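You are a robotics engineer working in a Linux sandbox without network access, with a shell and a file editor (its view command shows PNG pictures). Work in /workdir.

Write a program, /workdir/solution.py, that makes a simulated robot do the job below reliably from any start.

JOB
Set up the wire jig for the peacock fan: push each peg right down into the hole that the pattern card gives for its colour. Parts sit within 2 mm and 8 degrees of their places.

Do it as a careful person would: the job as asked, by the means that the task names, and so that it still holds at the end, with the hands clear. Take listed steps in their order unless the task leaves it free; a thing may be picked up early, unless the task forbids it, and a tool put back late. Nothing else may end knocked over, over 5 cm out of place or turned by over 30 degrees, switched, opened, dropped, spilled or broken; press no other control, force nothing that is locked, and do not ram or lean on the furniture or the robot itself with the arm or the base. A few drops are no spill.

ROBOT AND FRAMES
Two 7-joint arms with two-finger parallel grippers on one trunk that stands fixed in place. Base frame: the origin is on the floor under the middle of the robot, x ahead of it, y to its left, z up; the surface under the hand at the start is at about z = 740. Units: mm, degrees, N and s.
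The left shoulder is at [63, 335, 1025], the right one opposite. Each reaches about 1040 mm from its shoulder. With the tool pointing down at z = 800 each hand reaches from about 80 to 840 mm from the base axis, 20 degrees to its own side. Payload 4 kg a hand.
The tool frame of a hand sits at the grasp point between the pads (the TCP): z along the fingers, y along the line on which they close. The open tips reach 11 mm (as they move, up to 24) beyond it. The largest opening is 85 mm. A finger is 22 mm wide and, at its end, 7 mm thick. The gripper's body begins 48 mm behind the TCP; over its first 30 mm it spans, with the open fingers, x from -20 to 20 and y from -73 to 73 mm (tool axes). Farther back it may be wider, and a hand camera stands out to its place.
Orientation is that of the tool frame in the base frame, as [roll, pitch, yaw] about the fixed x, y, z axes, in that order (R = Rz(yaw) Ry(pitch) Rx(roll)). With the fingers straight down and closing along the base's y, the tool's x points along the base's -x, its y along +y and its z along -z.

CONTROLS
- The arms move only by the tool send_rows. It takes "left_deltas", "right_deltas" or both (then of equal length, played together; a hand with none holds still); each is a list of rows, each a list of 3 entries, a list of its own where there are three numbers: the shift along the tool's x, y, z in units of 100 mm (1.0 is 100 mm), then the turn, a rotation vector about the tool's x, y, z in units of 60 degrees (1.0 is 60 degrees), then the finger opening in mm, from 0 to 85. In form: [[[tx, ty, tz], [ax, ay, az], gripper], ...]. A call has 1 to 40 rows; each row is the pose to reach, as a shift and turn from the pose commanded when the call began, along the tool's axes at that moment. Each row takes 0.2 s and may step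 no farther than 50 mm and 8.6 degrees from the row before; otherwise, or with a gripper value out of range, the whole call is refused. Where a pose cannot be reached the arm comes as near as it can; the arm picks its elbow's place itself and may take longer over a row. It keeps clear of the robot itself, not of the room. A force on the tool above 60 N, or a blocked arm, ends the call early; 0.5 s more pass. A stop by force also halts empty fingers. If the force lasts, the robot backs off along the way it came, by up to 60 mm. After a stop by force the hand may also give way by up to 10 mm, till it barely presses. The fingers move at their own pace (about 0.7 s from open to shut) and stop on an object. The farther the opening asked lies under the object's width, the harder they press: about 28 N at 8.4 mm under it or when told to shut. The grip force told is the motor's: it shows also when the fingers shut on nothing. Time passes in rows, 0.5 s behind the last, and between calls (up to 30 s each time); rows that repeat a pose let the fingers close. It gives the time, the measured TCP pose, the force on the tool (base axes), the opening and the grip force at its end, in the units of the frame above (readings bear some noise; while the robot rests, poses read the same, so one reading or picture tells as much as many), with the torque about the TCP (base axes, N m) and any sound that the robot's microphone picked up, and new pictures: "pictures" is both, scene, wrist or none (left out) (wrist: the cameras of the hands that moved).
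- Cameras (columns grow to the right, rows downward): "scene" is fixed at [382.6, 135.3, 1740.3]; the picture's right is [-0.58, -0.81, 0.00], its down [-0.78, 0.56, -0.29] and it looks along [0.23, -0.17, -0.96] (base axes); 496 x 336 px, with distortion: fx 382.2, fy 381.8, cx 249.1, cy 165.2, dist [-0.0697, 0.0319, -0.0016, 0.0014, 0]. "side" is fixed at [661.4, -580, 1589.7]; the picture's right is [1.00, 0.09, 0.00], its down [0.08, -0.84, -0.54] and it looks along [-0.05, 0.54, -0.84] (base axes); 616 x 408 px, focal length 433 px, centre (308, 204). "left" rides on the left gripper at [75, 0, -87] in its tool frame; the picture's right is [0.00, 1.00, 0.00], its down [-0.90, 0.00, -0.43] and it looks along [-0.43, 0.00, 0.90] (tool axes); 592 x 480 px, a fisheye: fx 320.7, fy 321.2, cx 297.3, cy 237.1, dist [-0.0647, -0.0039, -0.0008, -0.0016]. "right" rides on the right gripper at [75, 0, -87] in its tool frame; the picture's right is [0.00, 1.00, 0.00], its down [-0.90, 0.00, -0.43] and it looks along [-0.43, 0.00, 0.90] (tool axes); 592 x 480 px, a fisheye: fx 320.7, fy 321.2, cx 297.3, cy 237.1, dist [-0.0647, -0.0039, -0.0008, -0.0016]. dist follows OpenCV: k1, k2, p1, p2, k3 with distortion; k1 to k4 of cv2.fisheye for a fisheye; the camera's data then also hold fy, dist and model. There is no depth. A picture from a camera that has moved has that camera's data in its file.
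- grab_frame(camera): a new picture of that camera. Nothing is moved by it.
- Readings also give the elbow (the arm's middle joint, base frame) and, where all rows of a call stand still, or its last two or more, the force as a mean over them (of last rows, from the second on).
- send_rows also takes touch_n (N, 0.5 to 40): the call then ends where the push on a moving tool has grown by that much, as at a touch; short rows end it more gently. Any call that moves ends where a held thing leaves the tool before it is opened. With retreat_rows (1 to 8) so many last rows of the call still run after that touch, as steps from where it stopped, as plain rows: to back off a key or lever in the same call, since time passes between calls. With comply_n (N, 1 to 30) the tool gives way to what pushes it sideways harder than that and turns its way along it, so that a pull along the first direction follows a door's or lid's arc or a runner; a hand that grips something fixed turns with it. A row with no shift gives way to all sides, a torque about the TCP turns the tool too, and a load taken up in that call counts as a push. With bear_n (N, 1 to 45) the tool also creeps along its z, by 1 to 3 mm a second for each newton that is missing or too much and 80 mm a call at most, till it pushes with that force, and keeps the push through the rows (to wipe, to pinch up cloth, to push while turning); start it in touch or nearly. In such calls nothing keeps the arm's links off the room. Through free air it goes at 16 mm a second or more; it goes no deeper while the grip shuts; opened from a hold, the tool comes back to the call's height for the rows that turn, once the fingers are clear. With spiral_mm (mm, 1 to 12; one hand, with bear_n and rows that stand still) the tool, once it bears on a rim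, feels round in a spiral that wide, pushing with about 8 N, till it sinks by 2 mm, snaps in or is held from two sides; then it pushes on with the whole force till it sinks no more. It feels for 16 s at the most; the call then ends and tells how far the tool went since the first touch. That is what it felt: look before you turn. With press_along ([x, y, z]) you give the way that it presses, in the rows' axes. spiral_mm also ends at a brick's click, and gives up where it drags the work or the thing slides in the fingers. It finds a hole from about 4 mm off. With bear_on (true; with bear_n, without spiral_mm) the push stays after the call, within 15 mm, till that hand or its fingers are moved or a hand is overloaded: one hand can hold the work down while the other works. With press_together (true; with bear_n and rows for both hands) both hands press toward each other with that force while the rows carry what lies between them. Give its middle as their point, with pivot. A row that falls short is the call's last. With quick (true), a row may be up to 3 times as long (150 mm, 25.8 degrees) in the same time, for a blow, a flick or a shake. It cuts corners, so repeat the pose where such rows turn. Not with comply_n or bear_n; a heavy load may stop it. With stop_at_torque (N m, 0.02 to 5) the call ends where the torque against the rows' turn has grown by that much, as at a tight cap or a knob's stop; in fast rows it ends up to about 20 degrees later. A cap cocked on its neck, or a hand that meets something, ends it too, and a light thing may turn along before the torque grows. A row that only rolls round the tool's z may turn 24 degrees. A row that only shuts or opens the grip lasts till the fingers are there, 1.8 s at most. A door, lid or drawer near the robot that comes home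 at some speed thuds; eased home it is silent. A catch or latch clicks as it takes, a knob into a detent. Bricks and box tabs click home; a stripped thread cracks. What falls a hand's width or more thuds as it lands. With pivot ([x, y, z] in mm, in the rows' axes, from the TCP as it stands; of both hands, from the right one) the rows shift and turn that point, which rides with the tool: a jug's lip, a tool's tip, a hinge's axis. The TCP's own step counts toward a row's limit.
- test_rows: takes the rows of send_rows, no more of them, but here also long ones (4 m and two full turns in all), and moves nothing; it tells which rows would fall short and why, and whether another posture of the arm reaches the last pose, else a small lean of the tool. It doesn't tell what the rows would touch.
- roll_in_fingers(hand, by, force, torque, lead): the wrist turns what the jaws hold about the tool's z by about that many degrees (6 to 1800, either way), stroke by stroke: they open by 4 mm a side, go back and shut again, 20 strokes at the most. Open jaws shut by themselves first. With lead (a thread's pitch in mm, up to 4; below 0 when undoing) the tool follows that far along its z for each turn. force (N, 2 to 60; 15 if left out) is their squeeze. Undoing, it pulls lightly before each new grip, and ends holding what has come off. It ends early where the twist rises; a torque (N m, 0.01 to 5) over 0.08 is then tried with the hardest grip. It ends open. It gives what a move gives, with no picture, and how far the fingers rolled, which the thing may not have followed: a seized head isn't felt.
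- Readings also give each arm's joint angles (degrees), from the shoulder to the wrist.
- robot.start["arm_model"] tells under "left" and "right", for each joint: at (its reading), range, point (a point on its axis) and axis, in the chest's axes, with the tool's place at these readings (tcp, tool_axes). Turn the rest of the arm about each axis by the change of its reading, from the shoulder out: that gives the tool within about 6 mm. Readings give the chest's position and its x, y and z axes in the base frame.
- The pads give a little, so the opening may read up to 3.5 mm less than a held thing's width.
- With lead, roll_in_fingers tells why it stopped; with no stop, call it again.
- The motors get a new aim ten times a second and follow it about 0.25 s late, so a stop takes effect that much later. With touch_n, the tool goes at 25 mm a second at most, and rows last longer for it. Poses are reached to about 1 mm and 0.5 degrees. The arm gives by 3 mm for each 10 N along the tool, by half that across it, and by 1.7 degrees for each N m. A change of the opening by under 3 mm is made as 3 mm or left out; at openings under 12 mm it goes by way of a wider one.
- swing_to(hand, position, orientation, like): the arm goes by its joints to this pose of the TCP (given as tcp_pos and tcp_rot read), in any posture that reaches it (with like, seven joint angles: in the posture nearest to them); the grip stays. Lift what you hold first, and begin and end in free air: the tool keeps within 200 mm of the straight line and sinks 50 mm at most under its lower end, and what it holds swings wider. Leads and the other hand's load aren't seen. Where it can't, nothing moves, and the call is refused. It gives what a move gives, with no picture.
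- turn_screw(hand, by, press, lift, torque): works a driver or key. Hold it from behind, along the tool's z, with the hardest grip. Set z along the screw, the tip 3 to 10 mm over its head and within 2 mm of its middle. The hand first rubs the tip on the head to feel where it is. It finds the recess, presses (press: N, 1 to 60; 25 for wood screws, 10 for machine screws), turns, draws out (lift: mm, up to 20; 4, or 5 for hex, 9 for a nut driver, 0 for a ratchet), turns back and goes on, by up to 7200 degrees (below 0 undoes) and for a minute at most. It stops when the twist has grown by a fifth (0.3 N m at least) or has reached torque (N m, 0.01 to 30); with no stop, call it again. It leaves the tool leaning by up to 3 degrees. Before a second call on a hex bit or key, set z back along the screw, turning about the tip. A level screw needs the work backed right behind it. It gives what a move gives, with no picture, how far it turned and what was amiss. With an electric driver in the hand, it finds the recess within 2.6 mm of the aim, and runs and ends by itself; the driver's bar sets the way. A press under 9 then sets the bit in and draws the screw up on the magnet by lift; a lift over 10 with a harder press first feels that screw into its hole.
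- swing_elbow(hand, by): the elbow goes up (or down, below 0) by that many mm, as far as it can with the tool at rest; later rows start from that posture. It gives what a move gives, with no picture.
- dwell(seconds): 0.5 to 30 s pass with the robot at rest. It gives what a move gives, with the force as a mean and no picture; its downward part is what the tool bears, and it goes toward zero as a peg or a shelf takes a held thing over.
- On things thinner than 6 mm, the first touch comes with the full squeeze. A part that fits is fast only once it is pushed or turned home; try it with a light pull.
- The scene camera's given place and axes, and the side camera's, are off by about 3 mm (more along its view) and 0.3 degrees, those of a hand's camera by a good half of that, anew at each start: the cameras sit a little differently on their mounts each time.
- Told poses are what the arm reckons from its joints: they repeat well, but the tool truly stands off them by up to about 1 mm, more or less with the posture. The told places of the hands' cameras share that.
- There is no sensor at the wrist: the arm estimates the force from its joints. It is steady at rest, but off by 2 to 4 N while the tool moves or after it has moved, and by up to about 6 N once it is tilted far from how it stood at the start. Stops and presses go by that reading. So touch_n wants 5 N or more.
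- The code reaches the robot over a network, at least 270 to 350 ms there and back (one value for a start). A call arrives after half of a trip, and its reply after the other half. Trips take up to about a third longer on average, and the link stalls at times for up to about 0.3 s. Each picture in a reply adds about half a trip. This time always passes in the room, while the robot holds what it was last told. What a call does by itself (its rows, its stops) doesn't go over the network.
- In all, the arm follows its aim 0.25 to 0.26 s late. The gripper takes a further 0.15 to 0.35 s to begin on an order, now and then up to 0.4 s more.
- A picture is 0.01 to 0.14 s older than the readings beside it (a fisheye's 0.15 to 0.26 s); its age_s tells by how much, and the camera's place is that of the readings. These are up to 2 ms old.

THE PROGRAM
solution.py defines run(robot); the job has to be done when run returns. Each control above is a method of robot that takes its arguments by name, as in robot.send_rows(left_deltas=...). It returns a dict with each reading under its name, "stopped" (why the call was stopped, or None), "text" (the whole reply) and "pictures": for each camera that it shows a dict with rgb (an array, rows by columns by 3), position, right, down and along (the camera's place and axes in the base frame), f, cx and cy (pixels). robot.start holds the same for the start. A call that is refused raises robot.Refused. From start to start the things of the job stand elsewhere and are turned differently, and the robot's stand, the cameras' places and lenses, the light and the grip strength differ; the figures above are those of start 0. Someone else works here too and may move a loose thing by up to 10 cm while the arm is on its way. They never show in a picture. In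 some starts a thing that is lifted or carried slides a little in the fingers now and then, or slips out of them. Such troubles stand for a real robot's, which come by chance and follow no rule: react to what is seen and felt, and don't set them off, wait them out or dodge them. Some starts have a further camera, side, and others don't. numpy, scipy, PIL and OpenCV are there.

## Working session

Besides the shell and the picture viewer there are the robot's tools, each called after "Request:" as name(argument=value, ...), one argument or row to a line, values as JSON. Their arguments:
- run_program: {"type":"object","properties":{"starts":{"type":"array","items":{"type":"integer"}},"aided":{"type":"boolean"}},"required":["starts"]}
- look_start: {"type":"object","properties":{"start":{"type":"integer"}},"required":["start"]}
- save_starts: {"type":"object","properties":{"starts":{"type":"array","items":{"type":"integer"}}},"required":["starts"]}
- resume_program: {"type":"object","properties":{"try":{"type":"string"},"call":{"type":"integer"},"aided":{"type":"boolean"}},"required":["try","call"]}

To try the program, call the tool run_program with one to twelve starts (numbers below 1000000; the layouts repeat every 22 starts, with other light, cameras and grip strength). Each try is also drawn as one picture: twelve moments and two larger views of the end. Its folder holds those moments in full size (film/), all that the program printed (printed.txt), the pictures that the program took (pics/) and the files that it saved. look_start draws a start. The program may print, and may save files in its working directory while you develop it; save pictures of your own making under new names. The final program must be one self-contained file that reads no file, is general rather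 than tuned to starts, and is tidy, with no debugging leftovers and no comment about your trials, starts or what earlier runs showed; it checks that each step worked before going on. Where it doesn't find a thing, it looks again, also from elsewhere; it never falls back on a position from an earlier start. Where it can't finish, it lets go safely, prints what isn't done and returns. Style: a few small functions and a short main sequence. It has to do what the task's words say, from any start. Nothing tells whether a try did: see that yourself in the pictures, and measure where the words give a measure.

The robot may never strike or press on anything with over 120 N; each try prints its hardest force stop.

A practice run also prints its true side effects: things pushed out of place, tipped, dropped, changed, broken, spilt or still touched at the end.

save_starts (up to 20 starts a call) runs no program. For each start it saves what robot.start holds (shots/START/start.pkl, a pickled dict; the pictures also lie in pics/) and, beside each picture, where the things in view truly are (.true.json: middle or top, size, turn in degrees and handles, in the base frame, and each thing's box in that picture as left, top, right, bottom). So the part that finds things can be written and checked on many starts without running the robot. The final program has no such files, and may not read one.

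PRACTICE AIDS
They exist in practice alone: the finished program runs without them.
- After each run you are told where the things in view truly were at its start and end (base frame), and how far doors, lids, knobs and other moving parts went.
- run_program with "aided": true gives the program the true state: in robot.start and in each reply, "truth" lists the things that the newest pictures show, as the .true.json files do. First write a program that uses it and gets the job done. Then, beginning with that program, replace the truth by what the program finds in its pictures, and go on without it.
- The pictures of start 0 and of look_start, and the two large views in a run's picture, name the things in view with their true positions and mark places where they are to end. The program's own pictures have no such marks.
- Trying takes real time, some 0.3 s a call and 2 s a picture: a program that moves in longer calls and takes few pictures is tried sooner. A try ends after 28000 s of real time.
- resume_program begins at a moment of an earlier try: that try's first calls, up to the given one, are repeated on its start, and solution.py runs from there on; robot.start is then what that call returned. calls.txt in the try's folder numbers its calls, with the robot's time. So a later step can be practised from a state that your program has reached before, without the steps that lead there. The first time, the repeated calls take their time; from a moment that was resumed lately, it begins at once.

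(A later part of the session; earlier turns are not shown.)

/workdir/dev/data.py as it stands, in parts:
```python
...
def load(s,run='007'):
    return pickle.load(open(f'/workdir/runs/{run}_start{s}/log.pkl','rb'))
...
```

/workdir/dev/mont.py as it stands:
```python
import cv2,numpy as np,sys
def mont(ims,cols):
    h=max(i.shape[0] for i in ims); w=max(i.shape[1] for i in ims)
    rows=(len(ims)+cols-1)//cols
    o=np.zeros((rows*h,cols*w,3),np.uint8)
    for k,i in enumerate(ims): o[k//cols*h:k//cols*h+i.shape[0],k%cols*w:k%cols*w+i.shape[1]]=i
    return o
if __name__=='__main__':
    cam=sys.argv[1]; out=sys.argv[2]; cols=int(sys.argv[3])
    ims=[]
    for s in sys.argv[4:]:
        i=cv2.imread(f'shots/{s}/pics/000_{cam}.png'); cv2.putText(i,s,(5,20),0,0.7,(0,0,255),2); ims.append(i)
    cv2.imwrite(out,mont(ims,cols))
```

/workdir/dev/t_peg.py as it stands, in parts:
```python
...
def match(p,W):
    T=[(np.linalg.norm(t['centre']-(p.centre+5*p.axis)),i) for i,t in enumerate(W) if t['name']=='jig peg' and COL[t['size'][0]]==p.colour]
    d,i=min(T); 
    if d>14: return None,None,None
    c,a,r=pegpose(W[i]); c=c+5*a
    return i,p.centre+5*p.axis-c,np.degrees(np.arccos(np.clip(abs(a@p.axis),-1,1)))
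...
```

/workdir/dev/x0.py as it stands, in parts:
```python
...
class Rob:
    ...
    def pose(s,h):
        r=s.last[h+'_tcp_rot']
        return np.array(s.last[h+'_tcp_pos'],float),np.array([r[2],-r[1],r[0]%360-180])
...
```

```bash
cd /workdir && cat > dev/lg.sh <<'E'
#!/bin/sh
# lg.sh file from to
awk -v a=$2 -v b=$3 '{ if (match($0,/#[0-9]+\]/)) n=substr($0,RSTART+1,RLENGTH-2)+0; if (n>=a && n<=b) print }' /workdir/runs/$1/log.txt | sed -e 's/ gf [0-9.]* j \[[^]]*\]//' -e 's/stopped in row \([0-9]*\) ([a-z]* hand): the force on the tool changed.*/TOUCH \1/' -e 's/; the commanded pose.*//' -e 's/ax\[-0.0, -0.0, -1.0\]/UPR/g' -e 's/ cpu0\..*$//' -e 's/  */ /g' -e 's/send_ //' | cut -c1-${4:-240}
E
chmod +x dev/lg.sh; grep -n '!! \(push_home\|take\|examine\|put_down\|choose\)' runs/009_start0/log.txt runs/009_start2/log.txt | grep -v 'did not get where' | cut -c10-120
```

```text
start0/log.txt:163:[176 #81] !! push_home Trouble('the gold peg did not go into its hole')
start0/log.txt:207:[235 #105] !! push_home Trouble('the gold peg did not go into its hole')
start0/log.txt:249:[294 #129] !! push_home Trouble('the gold peg did not go into its hole')
start0/log.txt:336:[391 #176] !! push_home Trouble('the gold peg did not go into its hole')
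start0/log.txt:380:[450 #200] !! push_home Trouble('the gold peg did not go into its hole')
start0/log.txt:545:[630 #292] !! push_home Trouble('the teal peg did not go into its hole')
start0/log.txt:589:[686 #316] !! push_home Trouble('the teal peg did not go into its hole')
start0/log.txt:633:[745 #340] !! push_home Trouble('the purple peg did not go into its hole')
start0/log.txt:675:[803 #364] !! push_home Trouble('the purple peg did not go into its hole')
start0/log.txt:755:[881 #408] !! push_home Trouble('the peg slipped out')
start0/log.txt:790:[927 #427] !! push_home Trouble('the purple peg did not go into its hole')
start0/log.txt:833:[983 #451] !! push_home Trouble('the purple peg did not go into its hole')
start0/log.txt:901:[1055 #491] !! push_home Trouble('the peg slipped out')
start0/log.txt:966:[1140 #529] !! push_home Trouble('the purple peg did not go into its hole')
start0/log.txt:989:[1175 #543] !! examine Trouble("the right arm can't get there")
start0/log.txt:993:[1176 #544] !! examine Trouble("the right arm can't get there")
start0/log.txt:1003:[1182 #549] !! choose_grasp Trouble('the right hand has no way to take the teal peg')
start0/log.txt:1279:[1517 #712] !! take Trouble('the peg slipped out')
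start0/log.txt:1293:[1529 #720] !! examine Trouble("the right arm can't get there")
start0/log.txt:1369:[1623 #763] !! push_home Trouble('the teal peg did not go into its hole')
start0/log.txt:1375:[1629 #765]   !! put_down Trouble('the peg slipped out')
start2/log.txt:161:[167 #80] !! push_home Trouble('the gold peg did not go into its hole')
start2/log.txt:204:[223 #104] !! push_home Trouble('the gold peg did not go into its hole')
start2/log.txt:288:[318 #151] !! push_home Trouble('the gold peg did not go into its hole')
start2/log.txt:332:[374 #175] !! push_home Trouble('the gold peg did not go into its hole')
start2/log.txt:501:[559 #267] !! push_home Trouble('the teal peg did not go into its hole')
start2/log.txt:544:[618 #291] !! push_home Trouble('the teal peg did not go into its hole')
start2/log.txt:638:[714 #343] !! push_home Trouble('the hole could not be made out')
start2/log.txt:682:[783 #368] !! push_home Trouble('the purple peg did not go into its hole')
start2/log.txt:726:[842 #392] !! push_home Trouble('the purple peg did not go into its hole')
start2/log.txt:770:[904 #417] !! push_home Trouble('the teal peg did not go into its hole')
start2/log.txt:843:[984 #459] !! take Trouble('the fingers missed the purple peg')
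start2/log.txt:930:[1073 #507] !! push_home Trouble('the hole could not be made out')
start2/log.txt:972:[1140 #531] !! push_home Trouble('the teal peg did not go into its hole')
start2/log.txt:1015:[1198 #555] !! push_home Trouble('the teal peg did not go into its hole')
start2/log.txt:1426:[1652 #776] !! push_home Trouble('the teal peg did not go into its hole')
```

```bash
cd /workdir && dev/lg.sh 009_start0 400 409; echo; dev/lg.sh 009_start0 484 492; echo; dev/lg.sh 009_start0 536 549; echo;  dev/lg.sh 009_start0 700 720
```

```text
[867 #400] r 2 [685.1, -262.7, 838.9] 7.3/14.6/-0.1 F [1.4, -1.0, -0.5] w 85.0 
[867 #401] pic 79 right
[867 #401] < find_again teal[685.4, -263.4, 767.0]UPR
[870 #402] r 3 [685.1, -262.5, 839.0] 7.3/14.8/-0.1 F [1.1, -1.0, -0.3] w 33.9 
[871 #403] r 1 [685.9, -263.4, 824.4] 7.8/14.9/-0.1 F [0.0, 0.3, 0.8] w 33.9 
[873 #404] r 10 {'touch_n': 7} [685.9, -263.4, 784.7] 7.8/14.9/-0.1 F [0.4, -0.7, 1.5] w 33.9 
[876 #405] r 3 [685.8, -263.4, 784.7] 7.3/14.9/-0.1 F [1.4, -0.6, 1.4] w 21.4 
[877 #406] r 4 [685.9, -262.9, 800.0] 7.3/14.9/-0.1 F [1.7, 0.1, -2.8] w 21.4 
[878 #407] r 2 [685.6, -263.3, 840.0] 7.3/14.9/-0.1 F [0.0, -0.6, -2.0] w 21.4 
[878 #407] > push_home right 
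[878 #407] > hover_over_hole right 
[878 #407] < choose_place Reach([731.1, -79.9, 782.7]@23/15/0 op34 held teal[-5.0, 0.0, 17.0]ax[-0.26, 0.0, 0.97] peg teal[730.7, -80.1, 765.0]UPR)
[881 #408] r 8 [717.2, -137.1, 838.1] 18.0/15.0/0.2 F [0.6, 1.3, -2.4] w 13.3 ['stopped in row 6 (right hand): the held thing left the tool
[881 #408] !! hover_over_hole Trouble('the peg slipped out')
[881 #408] !! push_home Trouble('the peg slipped out')
[881 #408] > recover right 
[882 #409] r 2 [716.6, -136.9, 850.6] 18.0/15.2/0.4 F [1.6, -0.2, -1.4] w 13.3 

[1042 #484] pic 93 right
[1042 #484] < find_again teal[412.8, -309.1, 751.0]ax[-1.0, -0.09, -0.0]
[1045 #485] r 3 [428.5, -306.8, 821.7] 4.9/-45.0/-0.1 F [-2.9, -2.7, 1.0] w 33.9 
[1046 #486] r 1 [429.3, -308.0, 806.9] 4.8/-45.0/-0.1 F [-0.7, -1.1, 1.5] w 33.9 
[1049 #487] r 10 {'touch_n': 7} [429.2, -307.5, 766.7] 4.9/-45.0/-0.1 F [-0.3, -1.5, -0.2] w 33.9 
[1051 #488] r 3 [429.2, -307.5, 767.1] 4.9/-45.0/-0.1 F [-0.1, -1.4, 0.0] w 21.4 
[1053 #489] r 4 [429.1, -307.6, 782.5] 4.9/-45.0/-0.1 F [-0.5, -3.0, -1.1] w 21.4 
[1054 #490] r 2 [429.0, -307.6, 822.2] 4.9/-44.9/-0.1 F [-0.7, -1.8, -1.1] w 21.4 
[1054 #490] > push_home right 
[1054 #490] > hover_over_hole right 
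[1054 #490] < choose_place Reach([717.0, -85.8, 781.4]@22/45/0 op34 held teal[-0.5, 0.0, 22.7]ax[-0.71, 0.0, 0.71] peg teal[731.5, -79.8, 765.0]UPR)
[1055 #491] r 1 [428.8, -307.5, 834.4] 4.9/-44.9/-0.1 F [0.3, -1.8, -1.5] w 14.4 
[1055 #491] !! hover_over_hole Trouble('the peg slipped out')
[1055 #491] !! push_home Trouble('the peg slipped out')
[1055 #491] > recover right 
[1056 #492] r 2 [429.3, -307.8, 834.3] 4.9/-45.0/-0.1 F [0.0, -2.0, -1.8] w 11.7 ['stopped in row 1 (right hand): the held thing left the tool

[1160 #536] r 3 [388.3, -303.0, 830.0] -157.7/45.2/0.4 F [-1.1, -0.6, -1.3] w 85.0 
[1166 #537] r 26 [430.2, -335.2, 949.7] -0.1/-0.2/0.1 F [-1.3, -0.3, 1.0] w 85.0 
[1169 #538] swing r 0 [430.2, -334.6, 950.1] -0.1/-0.1/0.1 F [-1.3, 0.0, 1.2] w 85.0 
[1169 #538] > examine right purple[370.0, -310.0, 761.0]UPR
[1171 #539] r 5 [277.0, -278.5, 867.4] 4.9/0.4/-0.1 F [0.5, -0.9, -0.3] w 85.0 
[1171 #540] pic 101 right
[1171 #540] TRUE jig peg 17.0 [345.0, -319.0, 749.0] yaw -70.0 tilt 90
[1173 #541] r 2 [282.3, -357.7, 867.3] 4.5/-0.0/0.2 F [-1.4, -1.6, -1.3] w 85.0 
[1173 #542] pic 102 right
[1173 #542] < find_blocks ()
[1173 #542] > examine right purple[341.9, -319.8, 748.5]ax[0.93, 0.36, 0.0]
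[1175 #543] r 4 [430.6, -335.0, 949.5] 0.0/-0.2/0.0 F [-1.4, -0.4, -1.8] w 85.0 
[1175 #543] !! examine Trouble("the right arm can't get there")
[1175 #543] > recover right 
[1176 #544] r 1 [430.6, -335.0, 949.5] 0.0/-0.1/0.1 F [-1.5, -0.6, -1.9] w 85.0 
[1176 #544] > examine right teal[496.6, -303.0, 751.0]ax[-1.0, -0.07, -0.0]
[1176 #544] !! examine Trouble("the right arm can't get there")
[1176 #544] > recover right 
[1177 #545] r 1 [430.6, -334.9, 949.5] 0.0/-0.1/0.1 F [-1.5, -0.4, -2.1] w 85.0 
[1177 #545] > examine right teal[763.8, -153.0, 751.0]ax[0.03, -1.0, -0.0]
[1180 #546] r 9 [708.8, -125.6, 843.3] 14.8/25.0/-0.4 F [-1.2, -0.2, 1.0] w 85.0 
[1180 #547] pic 103 right
[1182 #548] r 2 [729.1, -202.8, 845.7] 14.6/24.9/-0.2 F [0.4, 0.3, -0.7] w 85.0 
[1182 #549] pic 104 right
[1182 #549] < find_blocks (Board((684.7-262.9j),89.3))
[1182 #549] < examine teal[764.1, -153.4, 751.0]ax[0.02, -1.0, -0.0]
[1182 #549] !! choose_grasp Trouble('the right hand has no way to take the teal peg')
[1182 #549] > recover right 

[1498 #700] l 3 [594.1, 15.4, 849.0] -33.7/46.3/-0.1 F [-0.6, -1.4, 2.4] w 84.6 
[1498 #700] > examine left teal[450.7, 127.8, 761.0]UPR
[1500 #701] l 6 [413.6, 193.7, 850.6] -27.8/16.1/-0.2 F [-0.6, -1.7, 1.3] w 84.6 
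[1500 #702] pic 136 left
[1500 #702] TRUE wire jig 232.0 [680.0, -18.0, 747.0] yaw -88.0 tilt 0
[1500 #702] TRUE jig peg 30.0 [658.0, -19.0, 760.0] yaw 81.0 tilt 0
[1500 #702] TRUE jig peg 14.0 [701.0, 4.0, 760.0] yaw -139.0 tilt 0
[1500 #702] TRUE jig peg 14.0 [702.0, -39.0, 760.0] yaw -167.0 tilt 0
[1500 #702] TRUE jig peg 22.0 [722.0, 49.0, 760.0] yaw 137.0 tilt 0
[1500 #702] TRUE jig peg 17.0 [613.0, 2.0, 760.0] yaw 69.0 tilt 0
[1500 #702] TRUE jig peg 17.0 [634.0, 47.0, 760.0] yaw 75.0 tilt 0
[1500 #702] TRUE jig peg 17.0 [638.0, -85.0, 760.0] yaw 107.0 tilt 0
[1502 #703] l 2 [376.2, 122.3, 851.1] -27.8/16.1/0.0 F [-2.0, -0.7, 1.4] w 84.6 
[1502 #704] pic 137 left
[1502 #704] < find_blocks ()
[1502 #704] < examine teal[450.8, 129.9, 761.0]UPR
[1502 #704] < choose_place Reach([685.4, 73.1, 782.7]@-15/15/0 op34 held teal[-5.0, 0.0, 17.0]ax[-0.26, 0.0, 0.97] peg teal[685.0, 73.3, 765.0]UPR)
[1502 #704] < choose_grasp (Reach([451.2, 129.7, 778.7]@-30/15/0 op34 held teal[-5.0, 0.0, 17.0]ax[-0.26, 0.0, 0.97] peg teal[450.8, 129.9, 761.0]UPR), seats)
[1502 #704] > take left teal[450.8, 129.9, 761.0]UPR Reach([451.2, 129.7, 778.7]@-30/15/0 op34 held teal[-5.0, 0.0, 17.0]ax[-0.26, 0.0, 0.97] peg teal[450.8, 129.9, 761.0]UPR)
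[1504 #705] l 2 [450.8, 128.8, 834.2] -30.1/15.0/0.0 F [-2.1, 0.8, 1.4] w 84.6 
[1504 #706] pic 138 left
[1504 #706] < find_again teal[450.2, 129.7, 761.0]UPR
[1508 #707] l 3 [451.4, 129.9, 833.3] -30.0/15.0/0.0 F [-1.9, -0.3, 1.8] w 34.3 
[1509 #708] l 1 [450.0, 129.5, 818.8] -30.1/15.0/0.0 F [-3.5, -0.7, 2.0] w 34.3 
[1512 #709] l 11 {'touch_n': 7} [450.8, 129.2, 778.7] -30.1/15.0/0.0 F [-2.3, -0.8, 2.5] w 34.3 
[1514 #710] l 3 [450.8, 129.3, 778.9] -30.1/15.0/0.0 F [-2.4, -0.8, 2.5] w 21.4 
[1516 #711] l 3 [450.1, 129.5, 793.3] -30.1/15.0/0.0 F [-2.1, -1.4, 1.0] w 21.4 
[1517 #712] l 3 [451.3, 129.7, 833.4] -30.1/14.7/0.1 F [-1.5, -1.3, 0.3] w 10.9 ['stopped in row 3 (left hand): the held thing left the tool
[1517 #712] !! take Trouble('the peg slipped out')
[1517 #712] > recover left 
[1518 #713] l 2 [450.8, 129.4, 850.0] -30.1/14.7/0.1 F [-1.8, -0.6, -0.4] w 13.7 
[1521 #714] l 3 [450.7, 129.5, 850.2] -30.1/14.7/0.1 F [-1.8, -1.0, -0.4] w 85.0 
[1523 #715] l 6 [430.3, 335.3, 950.5] 0.1/-0.0/0.0 F [-2.2, -0.3, 2.1] w 85.0 
[1523 #715] > examine right purple[450.0, -190.0, 761.0]UPR
[1525 #716] r 5 [370.4, -175.5, 853.0] 20.3/12.6/-0.4 F [-1.2, -0.2, 0.5] w 85.0 
[1525 #717] pic 139 right
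[1525 #717] TRUE jig peg 22.0 [463.0, 162.0, 751.0] yaw -176.0 tilt 91
[1527 #718] r 2 [399.4, -252.0, 853.3] 20.1/12.3/0.2 F [0.9, -0.1, -0.1] w 85.0 
[1527 #719] pic 140 right
[1527 #719] < find_blocks ()
[1527 #719] > examine right purple[341.5, -319.9, 748.5]ax[0.94, 0.34, 0.0]
[1529 #720] r 4 [429.8, -334.6, 950.1] 0.2/0.2/0.1 F [-0.8, 0.0, 1.1] w 85.0 
[1529 #720] !! examine Trouble("the right arm can't get there")
[1529 #720] > recover right 
```

```bash
cd /workdir && dev/lg.sh 009_start2 326 343; echo; dev/lg.sh 009_start2 450 462; echo; dev/lg.sh 009_start2 755 779; ls runs/009_start0 runs/009_start0/pics | head -20
```

```text
[683 #326] l 1 [464.8, 309.9, 807.2] -1.9/-45.1/0.2 F [-2.0, -1.0, -2.4] w 29.6 
[686 #327] l 11 {'touch_n': 7} [464.7, 309.8, 766.6] -1.9/-45.1/0.2 F [-3.0, -1.4, -1.3] w 29.2 
[687 #328] l 3 [465.0, 309.8, 767.0] -1.9/-45.1/0.2 F [-2.8, -1.4, -1.1] w 16.7 
[689 #329] l 4 [465.2, 309.5, 782.3] -1.9/-45.0/0.2 F [-3.2, -1.6, -4.1] w 16.7 
[690 #330] l 2 [464.1, 309.9, 821.5] -1.9/-45.0/0.2 F [-3.4, -1.8, -2.8] w 16.7 
[690 #330] > push_home left 
[690 #330] > hover_over_hole left 
[690 #330] < choose_place Reach([649.3, -92.4, 782.3]@-37/45/0 op29 held purple[0.6, 0.0, 25.0]ax[-0.71, 0.0, 0.71] peg purple[663.7, -103.5, 765.0]UPR)
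[691 #331] l 1 [463.8, 309.5, 835.9] -1.9/-45.0/0.2 F [-2.4, -2.3, -3.2] w 16.7 
[696 #332] l 18 [649.5, -91.4, 838.4] -37.3/45.0/-0.4 F [0.8, 1.1, -0.7] w 16.7 
[696 #333] pic 67 left
[696 #333] TRUE jig peg 17.0 [664.0, -103.0, 818.0] yaw 97.0 tilt 0
[696 #333] < find_jig None
[700 #334] l 8 [500.0, -43.4, 943.8] -40.8/25.3/0.0 F [2.5, -1.1, -1.7] w 16.7 
[700 #335] pic 68 left
[700 #335] TRUE jig peg 17.0 [508.0, -51.0, 919.0] yaw 92.0 tilt 20
[700 #335] < find_jig Board((594.9-65.3j),4.6)
[700 #335] < choose_place Reach([649.8, -92.8, 782.3]@-37/45/0 op29 held purple[0.6, 0.0, 25.0]ax[-0.71, 0.0, 0.71] peg purple[664.2, -103.8, 765.0]UPR)
[703 #336] l 8 [649.0, -93.7, 838.9] -37.2/45.1/-0.1 F [1.6, 1.4, -0.9] w 16.7 
[703 #337] pic 69 left
[703 #337] TRUE jig peg 17.0 [664.0, -105.0, 819.0] yaw 97.0 tilt 0
[703 #337] < find_jig None
[707 #338] l 8 [501.8, -44.6, 943.9] -40.8/25.2/-0.3 F [0.8, 1.1, -1.1] w 16.7 
[707 #339] pic 70 left
[707 #339] TRUE jig peg 17.0 [510.0, -52.0, 919.0] yaw 92.0 tilt 20
[707 #339] < find_jig Board((595.2-64.2j),4.6)
[707 #339] < choose_place Reach([650.2, -91.7, 782.3]@-37/45/0 op29 held purple[0.6, 0.0, 25.0]ax[-0.71, 0.0, 0.71] peg purple[664.5, -102.7, 765.0]UPR)
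[711 #340] l 8 [649.7, -91.5, 838.1] -37.9/44.8/0.2 F [2.5, 0.0, -0.8] w 16.7 
[711 #341] pic 71 left
[711 #341] TRUE jig peg 17.0 [665.0, -103.0, 819.0] yaw 97.0 tilt 0
[711 #341] < find_jig None
[714 #342] l 8 [501.4, -44.2, 943.4] -40.6/25.1/0.0 F [1.3, 0.6, -0.8] w 16.7 
[714 #343] pic 72 left
[714 #343] TRUE jig peg 17.0 [510.0, -51.0, 918.0] yaw 92.0 tilt 20
[714 #343] < find_jig Board((595-64.2j),4.6)
[714 #343] !! hover_over_hole Trouble('the hole could not be made out')
[714 #343] !! push_home Trouble('the hole could not be made out')
[714 #343] > recover left 

[969 #450] pic 89 right
[969 #450] TRUE jig peg 22.0 [683.0, -58.0, 760.0] yaw 113.0 tilt 0
[970 #451] r 2 [675.3, -431.3, 843.2] -5.2/24.8/0.2 F [3.0, 1.7, -0.8] w 85.3 
[970 #452] pic 90 right
[970 #452] < find_blocks (Board((634-314.6j),89.9))
[970 #452] < examine purple[727.4, -395.9, 761.0]UPR
[970 #452] < choose_place Reach([662.6, -103.3, 782.7]@23/15/0 op29 held purple[-5.0, 0.0, 17.0]ax[-0.26, 0.0, 0.97] peg purple[662.2, -103.4, 765.0]UPR)
[970 #452] < choose_grasp (Reach([727.8, -396.0, 778.7]@-7/15/0 op29 held purple[-5.0, 0.0, 17.0]ax[-0.26, 0.0, 0.97] peg purple[727.4, -395.9, 761.0]UPR), seats)
[970 #452] > take right purple[727.4, -395.9, 761.0]UPR Reach([727.8, -396.0, 778.7]@-7/15/0 op29 held purple[-5.0, 0.0, 17.0]ax[-0.26, 0.0, 0.97] peg purple[727.4, -395.9, 761.0]UPR)
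[973 #453] r 2 [727.3, -397.0, 832.8] -7.8/14.8/0.1 F [2.8, 1.8, 1.9] w 85.3 
[973 #454] pic 91 right
[973 #454] < find_again purple[726.8, -396.3, 761.0]UPR
[976 #455] r 3 [727.4, -396.9, 833.0] -7.8/14.8/0.1 F [2.7, 1.7, 1.9] w 28.9 
[977 #456] r 1 [727.6, -396.2, 818.5] -7.7/14.9/0.1 F [1.2, -0.2, 1.4] w 28.9 
[980 #457] r 10 {'touch_n': 7} [726.9, -396.8, 778.4] -7.8/14.8/0.1 F [2.5, 1.7, 2.5] w 28.9 
[982 #458] r 3 [727.0, -396.9, 778.4] -7.8/14.9/0.1 F [2.5, 1.7, 2.5] w 7.5 
[984 #459] r 3 [727.0, -396.9, 778.4] -7.8/14.9/0.1 F [2.4, 1.8, 2.6] w 28.9 
[984 #459] !! take Trouble('the fingers missed the purple peg')
[984 #459] > recover right 
[986 #460] r 6 [726.9, -396.5, 833.4] -7.8/14.9/0.1 F [1.8, 0.8, 0.6] w 28.9 
[988 #461] r 3 [726.9, -396.4, 833.4] -7.8/14.8/0.1 F [1.8, 0.8, 0.5] w 85.3 
[988 #461] > examine right teal[483.5, -394.1, 751.0]ax[0.0, 0.0, 1.0]
[991 #462] r 7 [423.7, -345.3, 851.4] -7.7/14.4/-0.3 F [3.2, 1.3, 1.5] w 85.3 

[1602 #755] r 3 [503.2, -71.5, 782.6] 30.0/16.5/0.0 F [1.9, 1.1, 0.8] w 34.3 
[1604 #756] r 4 [502.9, -72.4, 828.2] 30.0/16.5/0.0 F [1.3, 0.4, -1.3] w 34.3 
[1604 #756] !! let_go Trouble('the right hand did not get where it was sent')
[1604 #756] !! push_home Trouble('the right hand did not get where it was sent')
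[1604 #756] > recover right 
[1605 #757] r 3 [503.0, -72.5, 849.2] 30.0/16.5/0.0 F [1.4, -0.6, 0.8] w 34.3 
[1607 #758] r 3 [502.9, -72.4, 849.4] 30.0/16.5/0.0 F [1.4, -0.5, 0.7] w 84.7 
[1607 #758] > examine right teal[369.6, -249.9, 751.0]ax[-0.97, -0.24, -0.0]
[1609 #759] r 7 [271.0, -235.9, 867.6] 15.2/0.3/0.1 F [0.6, 1.3, 1.8] w 84.7 
[1609 #760] pic 150 right
[1609 #760] TRUE wire jig 232.0 [589.0, -66.0, 747.0] yaw 4.0 tilt 0
[1609 #760] TRUE jig peg 30.0 [591.0, -88.0, 760.0] yaw 67.0 tilt 0
[1609 #760] TRUE jig peg 14.0 [609.0, -42.0, 760.0] yaw -13.0 tilt 0
[1609 #760] TRUE jig peg 14.0 [565.0, -46.0, 760.0] yaw 68.0 tilt 0
[1609 #760] TRUE jig peg 14.0 [545.0, -69.0, 760.0] yaw 113.0 tilt 0
[1609 #760] TRUE jig peg 14.0 [633.0, -63.0, 760.0] yaw 130.0 tilt 0
[1609 #760] TRUE jig peg 22.0 [651.0, -17.0, 760.0] yaw 80.0 tilt 0
[1609 #760] TRUE jig peg 22.0 [584.0, 0.0, 760.0] yaw -111.0 tilt 0
[1609 #760] TRUE jig peg 22.0 [501.0, -72.0, 760.0] yaw -37.0 tilt 0
[1609 #760] TRUE jig peg 17.0 [658.0, -105.0, 760.0] yaw 79.0 tilt 0
[1611 #761] r 2 [293.7, -312.4, 867.4] 15.4/-0.3/0.1 F [0.9, 0.0, 0.0] w 84.7 
[1611 #762] pic 151 right
[1611 #762] < find_blocks ()
[1611 #762] < examine teal[370.3, -249.8, 751.0]ax[-0.97, -0.26, -0.0]
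[1611 #762] < choose_place Reach([569.4, -8.3, 781.3]@30/45/0 op34 held teal[0.0, 0.0, 23.0]ax[-0.71, 0.0, 0.71] peg teal[583.5, -0.2, 765.0]UPR)
[1611 #762] < choose_grasp (Reach([386.0, -245.6, 767.3]@15/-45/0 op34 held teal[0.0, 0.0, 23.0]ax[-0.71, 0.0, 0.71] peg teal[370.3, -249.8, 751.0]ax[-0.97, -0.26, -0.0]), seats)
[1611 #762] > take right teal[370.3, -249.8, 751.0]ax[-0.97, -0.26, -0.0] Reach([386.0, -245.6, 767.3]@15/-45/0 op34 held teal[0.0, 0.0, 23.0]ax[-0.71, 0.0, 0.71] peg teal[370.3, -249.8, 751.0]ax[-0.97, -0.26, -0.0])
[1614 #763] r 8 [386.2, -245.3, 821.9] 15.0/-45.0/-0.1 F [1.6, -0.1, 0.5] w 84.7 
[1614 #764] pic 152 right
[1614 #764] < find_again teal[367.4, -250.4, 751.0]ax[-0.97, -0.26, -0.0]
[1617 #765] r 3 [386.1, -245.3, 822.3] 15.0/-45.0/-0.1 F [1.5, 0.4, -0.3] w 33.7 
[1618 #766] r 1 [383.1, -246.3, 806.8] 15.0/-45.0/-0.1 F [2.1, -0.8, -2.0] w 33.7 
[1620 #767] r 10 {'touch_n': 7} [383.3, -246.6, 767.3] 15.0/-45.0/-0.1 F [0.4, 0.8, 0.8] w 33.7 
[1623 #768] r 3 [383.3, -246.6, 767.5] 15.0/-45.0/-0.1 F [0.4, 0.8, 0.9] w 21.8 
[1624 #769] r 3 [383.1, -246.0, 782.5] 15.0/-44.9/-0.1 F [1.8, 1.1, -0.9] w 21.8 
[1626 #770] r 2 [382.7, -245.9, 822.1] 15.0/-45.0/-0.1 F [2.8, -0.1, -0.2] w 21.8 
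[1626 #770] > push_home right 
[1626 #770] > hover_over_hole right 
[1626 #770] < choose_place Reach([569.4, -8.3, 781.3]@30/45/0 op34 held teal[-0.0, 0.0, 23.1]ax[-0.71, 0.0, 0.71] peg teal[583.5, -0.2, 765.0]UPR)
[1627 #771] r 1 [382.8, -246.0, 834.2] 15.0/-45.0/-0.1 F [1.7, -0.4, -0.8] w 21.8 
[1631 #772] r 15 [569.8, -9.1, 836.8] 29.4/45.2/0.4 F [1.6, -0.2, -1.2] w 21.8 
[1631 #773] pic 153 right
[1631 #773] TRUE jig peg 22.0 [584.0, 0.0, 819.0] yaw -94.0 tilt 1
[1631 #773] < find_jig Board((586.6-66.8j),4.1)
[1631 #773] < hover_over_hole (58, Reach([567.7, -9.2, 781.3]@30/45/0 op34 held teal[-0.0, 0.0, 23.1]ax[-0.71, 0.0, 0.71] peg teal[583.5, -0.2, 765.0]UPR))
[1632 #774] r 1 [568.2, -9.6, 820.8] 30.0/44.8/-0.1 F [0.1, 1.3, -0.7] w 21.8 
[1634 #775] r 7 {'touch_n': 7} [568.9, -9.0, 809.0] 30.0/45.1/0.0 F [2.3, 2.2, 2.2] w 21.8 ["TOUCH 6
[1652 #776] r 4 {'bear_n': 10, 'spiral_mm': 5} [570.4, -3.5, 808.9] 30.1/45.7/0.2 F [-0.2, 1.8, 5.2] w 21.8 ['the right tool went since the first touch: [1.7, 5.5, -0.1]']
[1652 #776] !! push_home Trouble('the teal peg did not go into its hole')
[1652 #776] > recover right 
[1654 #777] r 5 [570.9, -6.7, 844.4] 30.0/45.0/-0.1 F [2.1, 1.4, -1.2] w 21.8 
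[1654 #777] > put_down right stands
[1654 #777] < choose_place Reach([443.8, -265.1, 777.3]@68/45/0 op34 held teal[-0.0, 0.0, 23.1]ax[-0.71, 0.0, 0.71] peg teal[450.0, -250.0, 761.0]UPR)
[1658 #778] r 12 [444.1, -264.2, 833.6] 67.0/44.4/0.3 F [3.9, -0.1, 0.9] w 21.8 
[1660 #779] r 10 {'touch_n': 7} [444.2, -265.3, 785.8] 66.9/44.5/0.3 F [2.4, 0.6, 0.4] w 21.8 
runs/009_start0:
calls.txt
film
film.png
log.txt
pics
pics.pkl
printed.txt
relief41.png
solution.py

runs/009_start0/pics:
000_left.json
000_left.png
000_right.json
000_right.png
000_scene.json
000_scene.png
000_side.json
000_side.png
```

View /workdir/runs/009_start0/relief41.png

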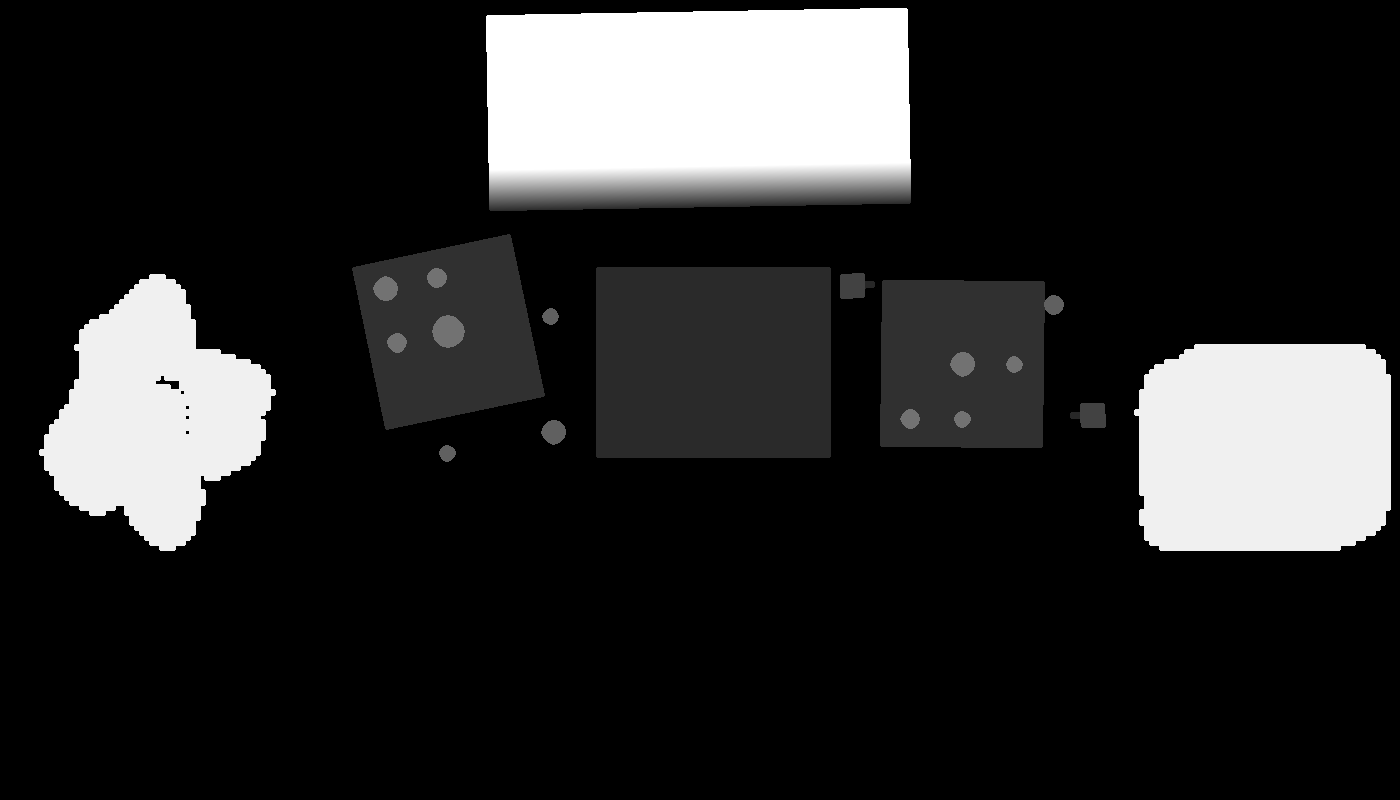

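```bash
cd /workdir && cat > dev/pv.py <<'E'
import sys,pickle,cv2,numpy as np
sys.path.insert(0,'/workdir/dev')
from mont import mont
def pics(run): return pickle.load(open(f'/workdir/runs/{run}/pics.pkl','rb'))
if __name__=='__main__':
    ims=[]
    for a in sys.argv[1:]:
        if '_start' in a: P=pics(a); r=a; continue
        n,c,p,t=P[int(a)]; i=p['rgb'][...,::-1].copy(); cv2.putText(i,f'{r} {a} #{n} {c}',(5,20),0,0.6,(0,0,255),2); ims.append(i)
    cv2.imwrite('/workdir/tmp/a.png',mont(ims,min(3,len(ims))))
E
python3 dev/pv.py 009_start2 67 153 91 009_start0 20 93 21
```

```text
(no output)
```

View /workdir/tmp/a.png

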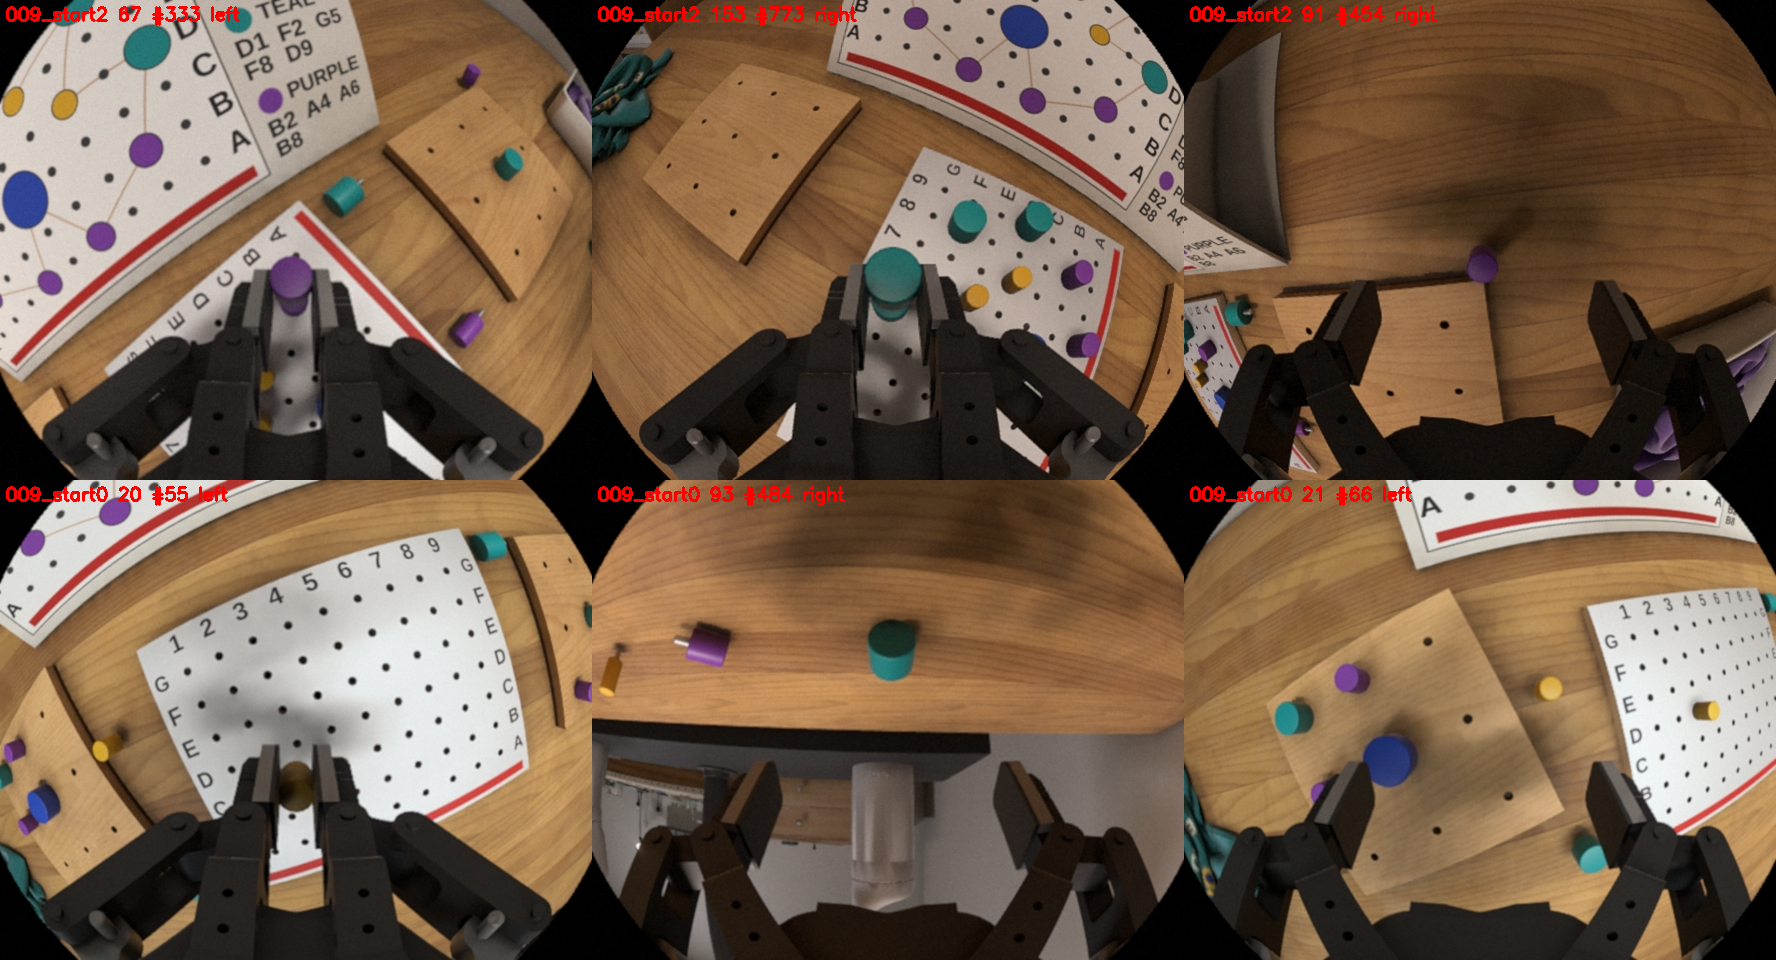

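```bash
cd /workdir && grep 'TRUE wire' runs/009_start[02]/log.txt | cut -c10-120; dev/lg.sh 009_start2 459 900 | grep 'TRUE jig peg 17' | head; echo; grep -h -B1 -A1 "spiral_mm" runs/009_start[02]/log.txt | grep -v '!!' | sed -e 's/ gf [0-9.]* j \[[^]]*\]//' -e 's/  */ /g' -e 's/stopped in row \([0-9]*\) ([a-z]* hand): the force on the tool changed.*/TOUCH \1/' -e 's/; the commanded pose.*//' | grep -B1 -A1 'sank' | cut -c1-250
```

```text
start0/log.txt:[21 #4]       TRUE wire jig 232.0 [685.0, -15.0, 747.0] yaw -90.0 tilt 0
start0/log.txt:[1500 #702]         TRUE wire jig 232.0 [680.0, -18.0, 747.0] yaw -88.0 tilt 0
start2/log.txt:[20 #4]       TRUE wire jig 232.0 [596.0, -65.0, 747.0] yaw 4.0 tilt 0
start2/log.txt:[441 #208]         TRUE wire jig 232.0 [595.0, -65.0, 747.0] yaw 5.0 tilt 0
start2/log.txt:[1307 #606]         TRUE wire jig 232.0 [592.0, -66.0, 747.0] yaw 4.0 tilt 0
start2/log.txt:[1565 #737]         TRUE wire jig 232.0 [589.0, -65.0, 747.0] yaw 4.0 tilt 0
start2/log.txt:[1609 #760]         TRUE wire jig 232.0 [589.0, -66.0, 747.0] yaw 4.0 tilt 0
[991 #463] TRUE jig peg 17.0 [734.0, -450.0, 749.0] yaw -178.0 tilt 90
[1250 #582] TRUE jig peg 17.0 [367.0, -252.0, 749.0] yaw 105.0 tilt 90
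[1271 #595] TRUE jig peg 17.0 [620.0, -129.0, 819.0] yaw 148.0 tilt 1
[1307 #606] TRUE jig peg 17.0 [661.0, -106.0, 760.0] yaw 78.0 tilt 0
[1307 #606] TRUE jig peg 17.0 [618.0, -130.0, 760.0] yaw 146.0 tilt 0
[1416 #663] TRUE jig peg 17.0 [660.0, -105.0, 760.0] yaw 78.0 tilt 0
[1485 #703] TRUE jig peg 17.0 [572.0, -134.0, 814.0] yaw -150.0 tilt 1
[1506 #713] TRUE jig peg 17.0 [574.0, -133.0, 760.0] yaw -150.0 tilt 0
[1565 #737] TRUE jig peg 17.0 [659.0, -105.0, 760.0] yaw 79.0 tilt 0
[1565 #737] TRUE jig peg 17.0 [572.0, -133.0, 760.0] yaw -150.0 tilt 0

[119 #58] send_ l 11 {'touch_n': 5} [687.2, 27.2, 792.7] -22.6/14.9/0.1 F [-1.3, -1.5, 1.3] w 14.0 ["TOUCH 7
[125 #59] send_ l 4 {'bear_n': 10, 'spiral_mm': 5} [686.5, 29.6, 782.9] -22.5/15.2/-0.8 F [-1.2, -2.2, 0.7] w 14.0 ['the left tool went since the first touch: [-1.3, 3.0, -10.0]', 'stopped in row 4 (left hand): it sank and bears again, or is held fro
[126 #60] send_ l 4 {'bear_n': 16} [686.6, 29.3, 782.7] -22.6/15.3/-0.6 F [-8.2, 1.9, 16.6] w 14.0 
--
[497 #225] send_ l 11 {'touch_n': 5} [729.9, 50.9, 792.5] -22.6/15.0/0.0 F [-1.9, -1.0, 1.7] w 21.4 ["TOUCH 8
[501 #226] send_ l 4 {'bear_n': 10, 'spiral_mm': 5} [728.8, 51.4, 783.1] -22.4/15.9/0.2 F [-0.7, -0.5, 1.2] w 21.4 ['the left tool went since the first touch: [-1.1, 0.4, -9.4]', 'stopped in row 4 (left hand): it sank and bears again, or is held from
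[503 #227] send_ l 4 {'bear_n': 16} [729.1, 51.4, 783.0] -22.5/16.0/0.1 F [-8.5, 2.8, 16.6] w 21.8 
--
[847 #389] send_ r 10 {'touch_n': 5} [643.6, -80.1, 791.4] 22.4/15.0/-0.2 F [1.8, -2.3, -1.2] w 16.8 ["TOUCH 6
[852 #390] send_ r 4 {'bear_n': 10, 'spiral_mm': 5} [643.2, -81.0, 782.2] 22.7/15.4/0.2 F [-0.4, -2.2, -0.4] w 16.8 ['the right tool went since the first touch: [-0.6, -1.0, -9.3]', 'stopped in row 4 (right hand): it sank and bears again, or is held 
[854 #391] send_ r 4 {'bear_n': 16} [643.4, -80.8, 782.2] 22.7/15.6/0.1 F [-7.6, -5.7, 17.2] w 16.8 
--
[1407 #661] send_ r 10 {'touch_n': 5} [695.5, -49.7, 792.1] 45.2/45.3/-0.3 F [0.7, -1.1, 2.0] w 14.0 ["TOUCH 6
[1417 #662] send_ r 4 {'bear_n': 10, 'spiral_mm': 5} [692.8, -50.1, 779.7] 43.9/46.8/-1.2 F [1.4, -2.5, 0.8] w 14.0 ['the right tool went since the first touch: [-2.5, -0.3, -12.3]', 'stopped in row 4 (right hand): it sank and bears again, or is held
[1418 #663] send_ r 4 {'bear_n': 16} [693.6, -50.1, 778.9] 44.2/47.8/-1.5 F [-5.4, -5.6, 14.2] w 14.0 
--
[1563 #739] send_ r 10 {'touch_n': 5} [711.8, -85.7, 791.6] 15.0/45.0/0.1 F [1.4, -0.7, 0.5] w 21.4 ["TOUCH 6
[1568 #740] send_ r 4 {'bear_n': 10, 'spiral_mm': 5} [708.4, -88.0, 783.9] 14.9/45.9/0.2 F [3.3, -1.6, -0.5] w 21.4 ['the right tool went since the first touch: [-3.4, -2.3, -7.8]', 'stopped in row 4 (right hand): it sank and bears again, or is held 
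[1569 #741] send_ r 4 {'bear_n': 16} [709.8, -87.7, 780.7] 14.9/46.9/0.1 F [-4.6, -2.4, 14.7] w 21.4 
--
[420 #200] send_ l 11 {'touch_n': 5} [658.9, -16.2, 791.5] -29.9/14.9/0.3 F [0.5, 0.1, -1.7] w 21.8 ["TOUCH 7
[429 #201] send_ l 4 {'bear_n': 10, 'spiral_mm': 5} [656.8, -15.9, 782.8] -29.7/16.3/0.7 F [0.0, 0.1, 0.7] w 21.8 ['the left tool went since the first touch: [-2.0, 0.2, 0.2]', 'stopped in row 4 (left hand): it sank and bears again, or is held from t
[430 #202] send_ l 4 {'bear_n': 16} [657.2, -15.8, 782.5] -29.6/16.5/0.5 F [-6.7, 4.2, 15.6] w 21.8 
--
[1391 #654] send_ l 11 {'touch_n': 5} [568.7, -45.0, 792.4] -37.5/15.1/0.0 F [0.1, -0.4, -0.9] w 13.9 ["TOUCH 8
[1400 #655] send_ l 4 {'bear_n': 10, 'spiral_mm': 5} [567.4, -43.9, 783.0] -37.5/16.8/-0.2 F [0.8, -0.1, -0.1] w 13.9 ['the left tool went since the first touch: [-1.5, 1.3, -0.1]', 'stopped in row 4 (left hand): it sank and bears again, or is held f
[1402 #656] send_ l 4 {'bear_n': 16} [567.8, -44.3, 782.9] -37.5/16.9/-0.2 F [-5.6, 4.8, 16.9] w 13.9 
--
[1442 #678] send_ r 11 {'touch_n': 5} [546.0, -68.5, 792.3] 22.5/14.9/-0.1 F [1.9, 0.2, 0.7] w 13.9 ["TOUCH 7
[1447 #679] send_ r 4 {'bear_n': 10, 'spiral_mm': 5} [546.3, -69.9, 783.2] 22.4/15.2/0.7 F [1.9, 2.8, 1.8] w 13.9 ['the right tool went since the first touch: [-0.1, -1.2, -9.3]', 'stopped in row 4 (right hand): it sank and bears again, or is held fr
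[1448 #680] send_ r 4 {'bear_n': 16} [546.2, -69.7, 783.1] 22.5/15.3/0.5 F [-2.5, -0.5, 15.7] w 13.9 
--
[1590 #752] send_ r 11 {'touch_n': 5} [504.4, -70.5, 791.5] 29.9/15.1/0.2 F [1.1, 3.4, -0.5] w 21.8 ["TOUCH 7
[1598 #753] send_ r 4 {'bear_n': 10, 'spiral_mm': 5} [502.8, -72.0, 782.6] 30.0/16.5/0.0 F [2.4, -0.5, 0.1] w 21.8 ['the right tool went since the first touch: [-1.5, -1.4, 0.0]', 'stopped in row 4 (right hand): it sank and bears again, or is held fr
[1600 #754] send_ r 4 {'bear_n': 16} [503.3, -71.6, 782.5] 30.1/16.6/-0.2 F [-1.5, -1.8, 17.1] w 21.8 
```

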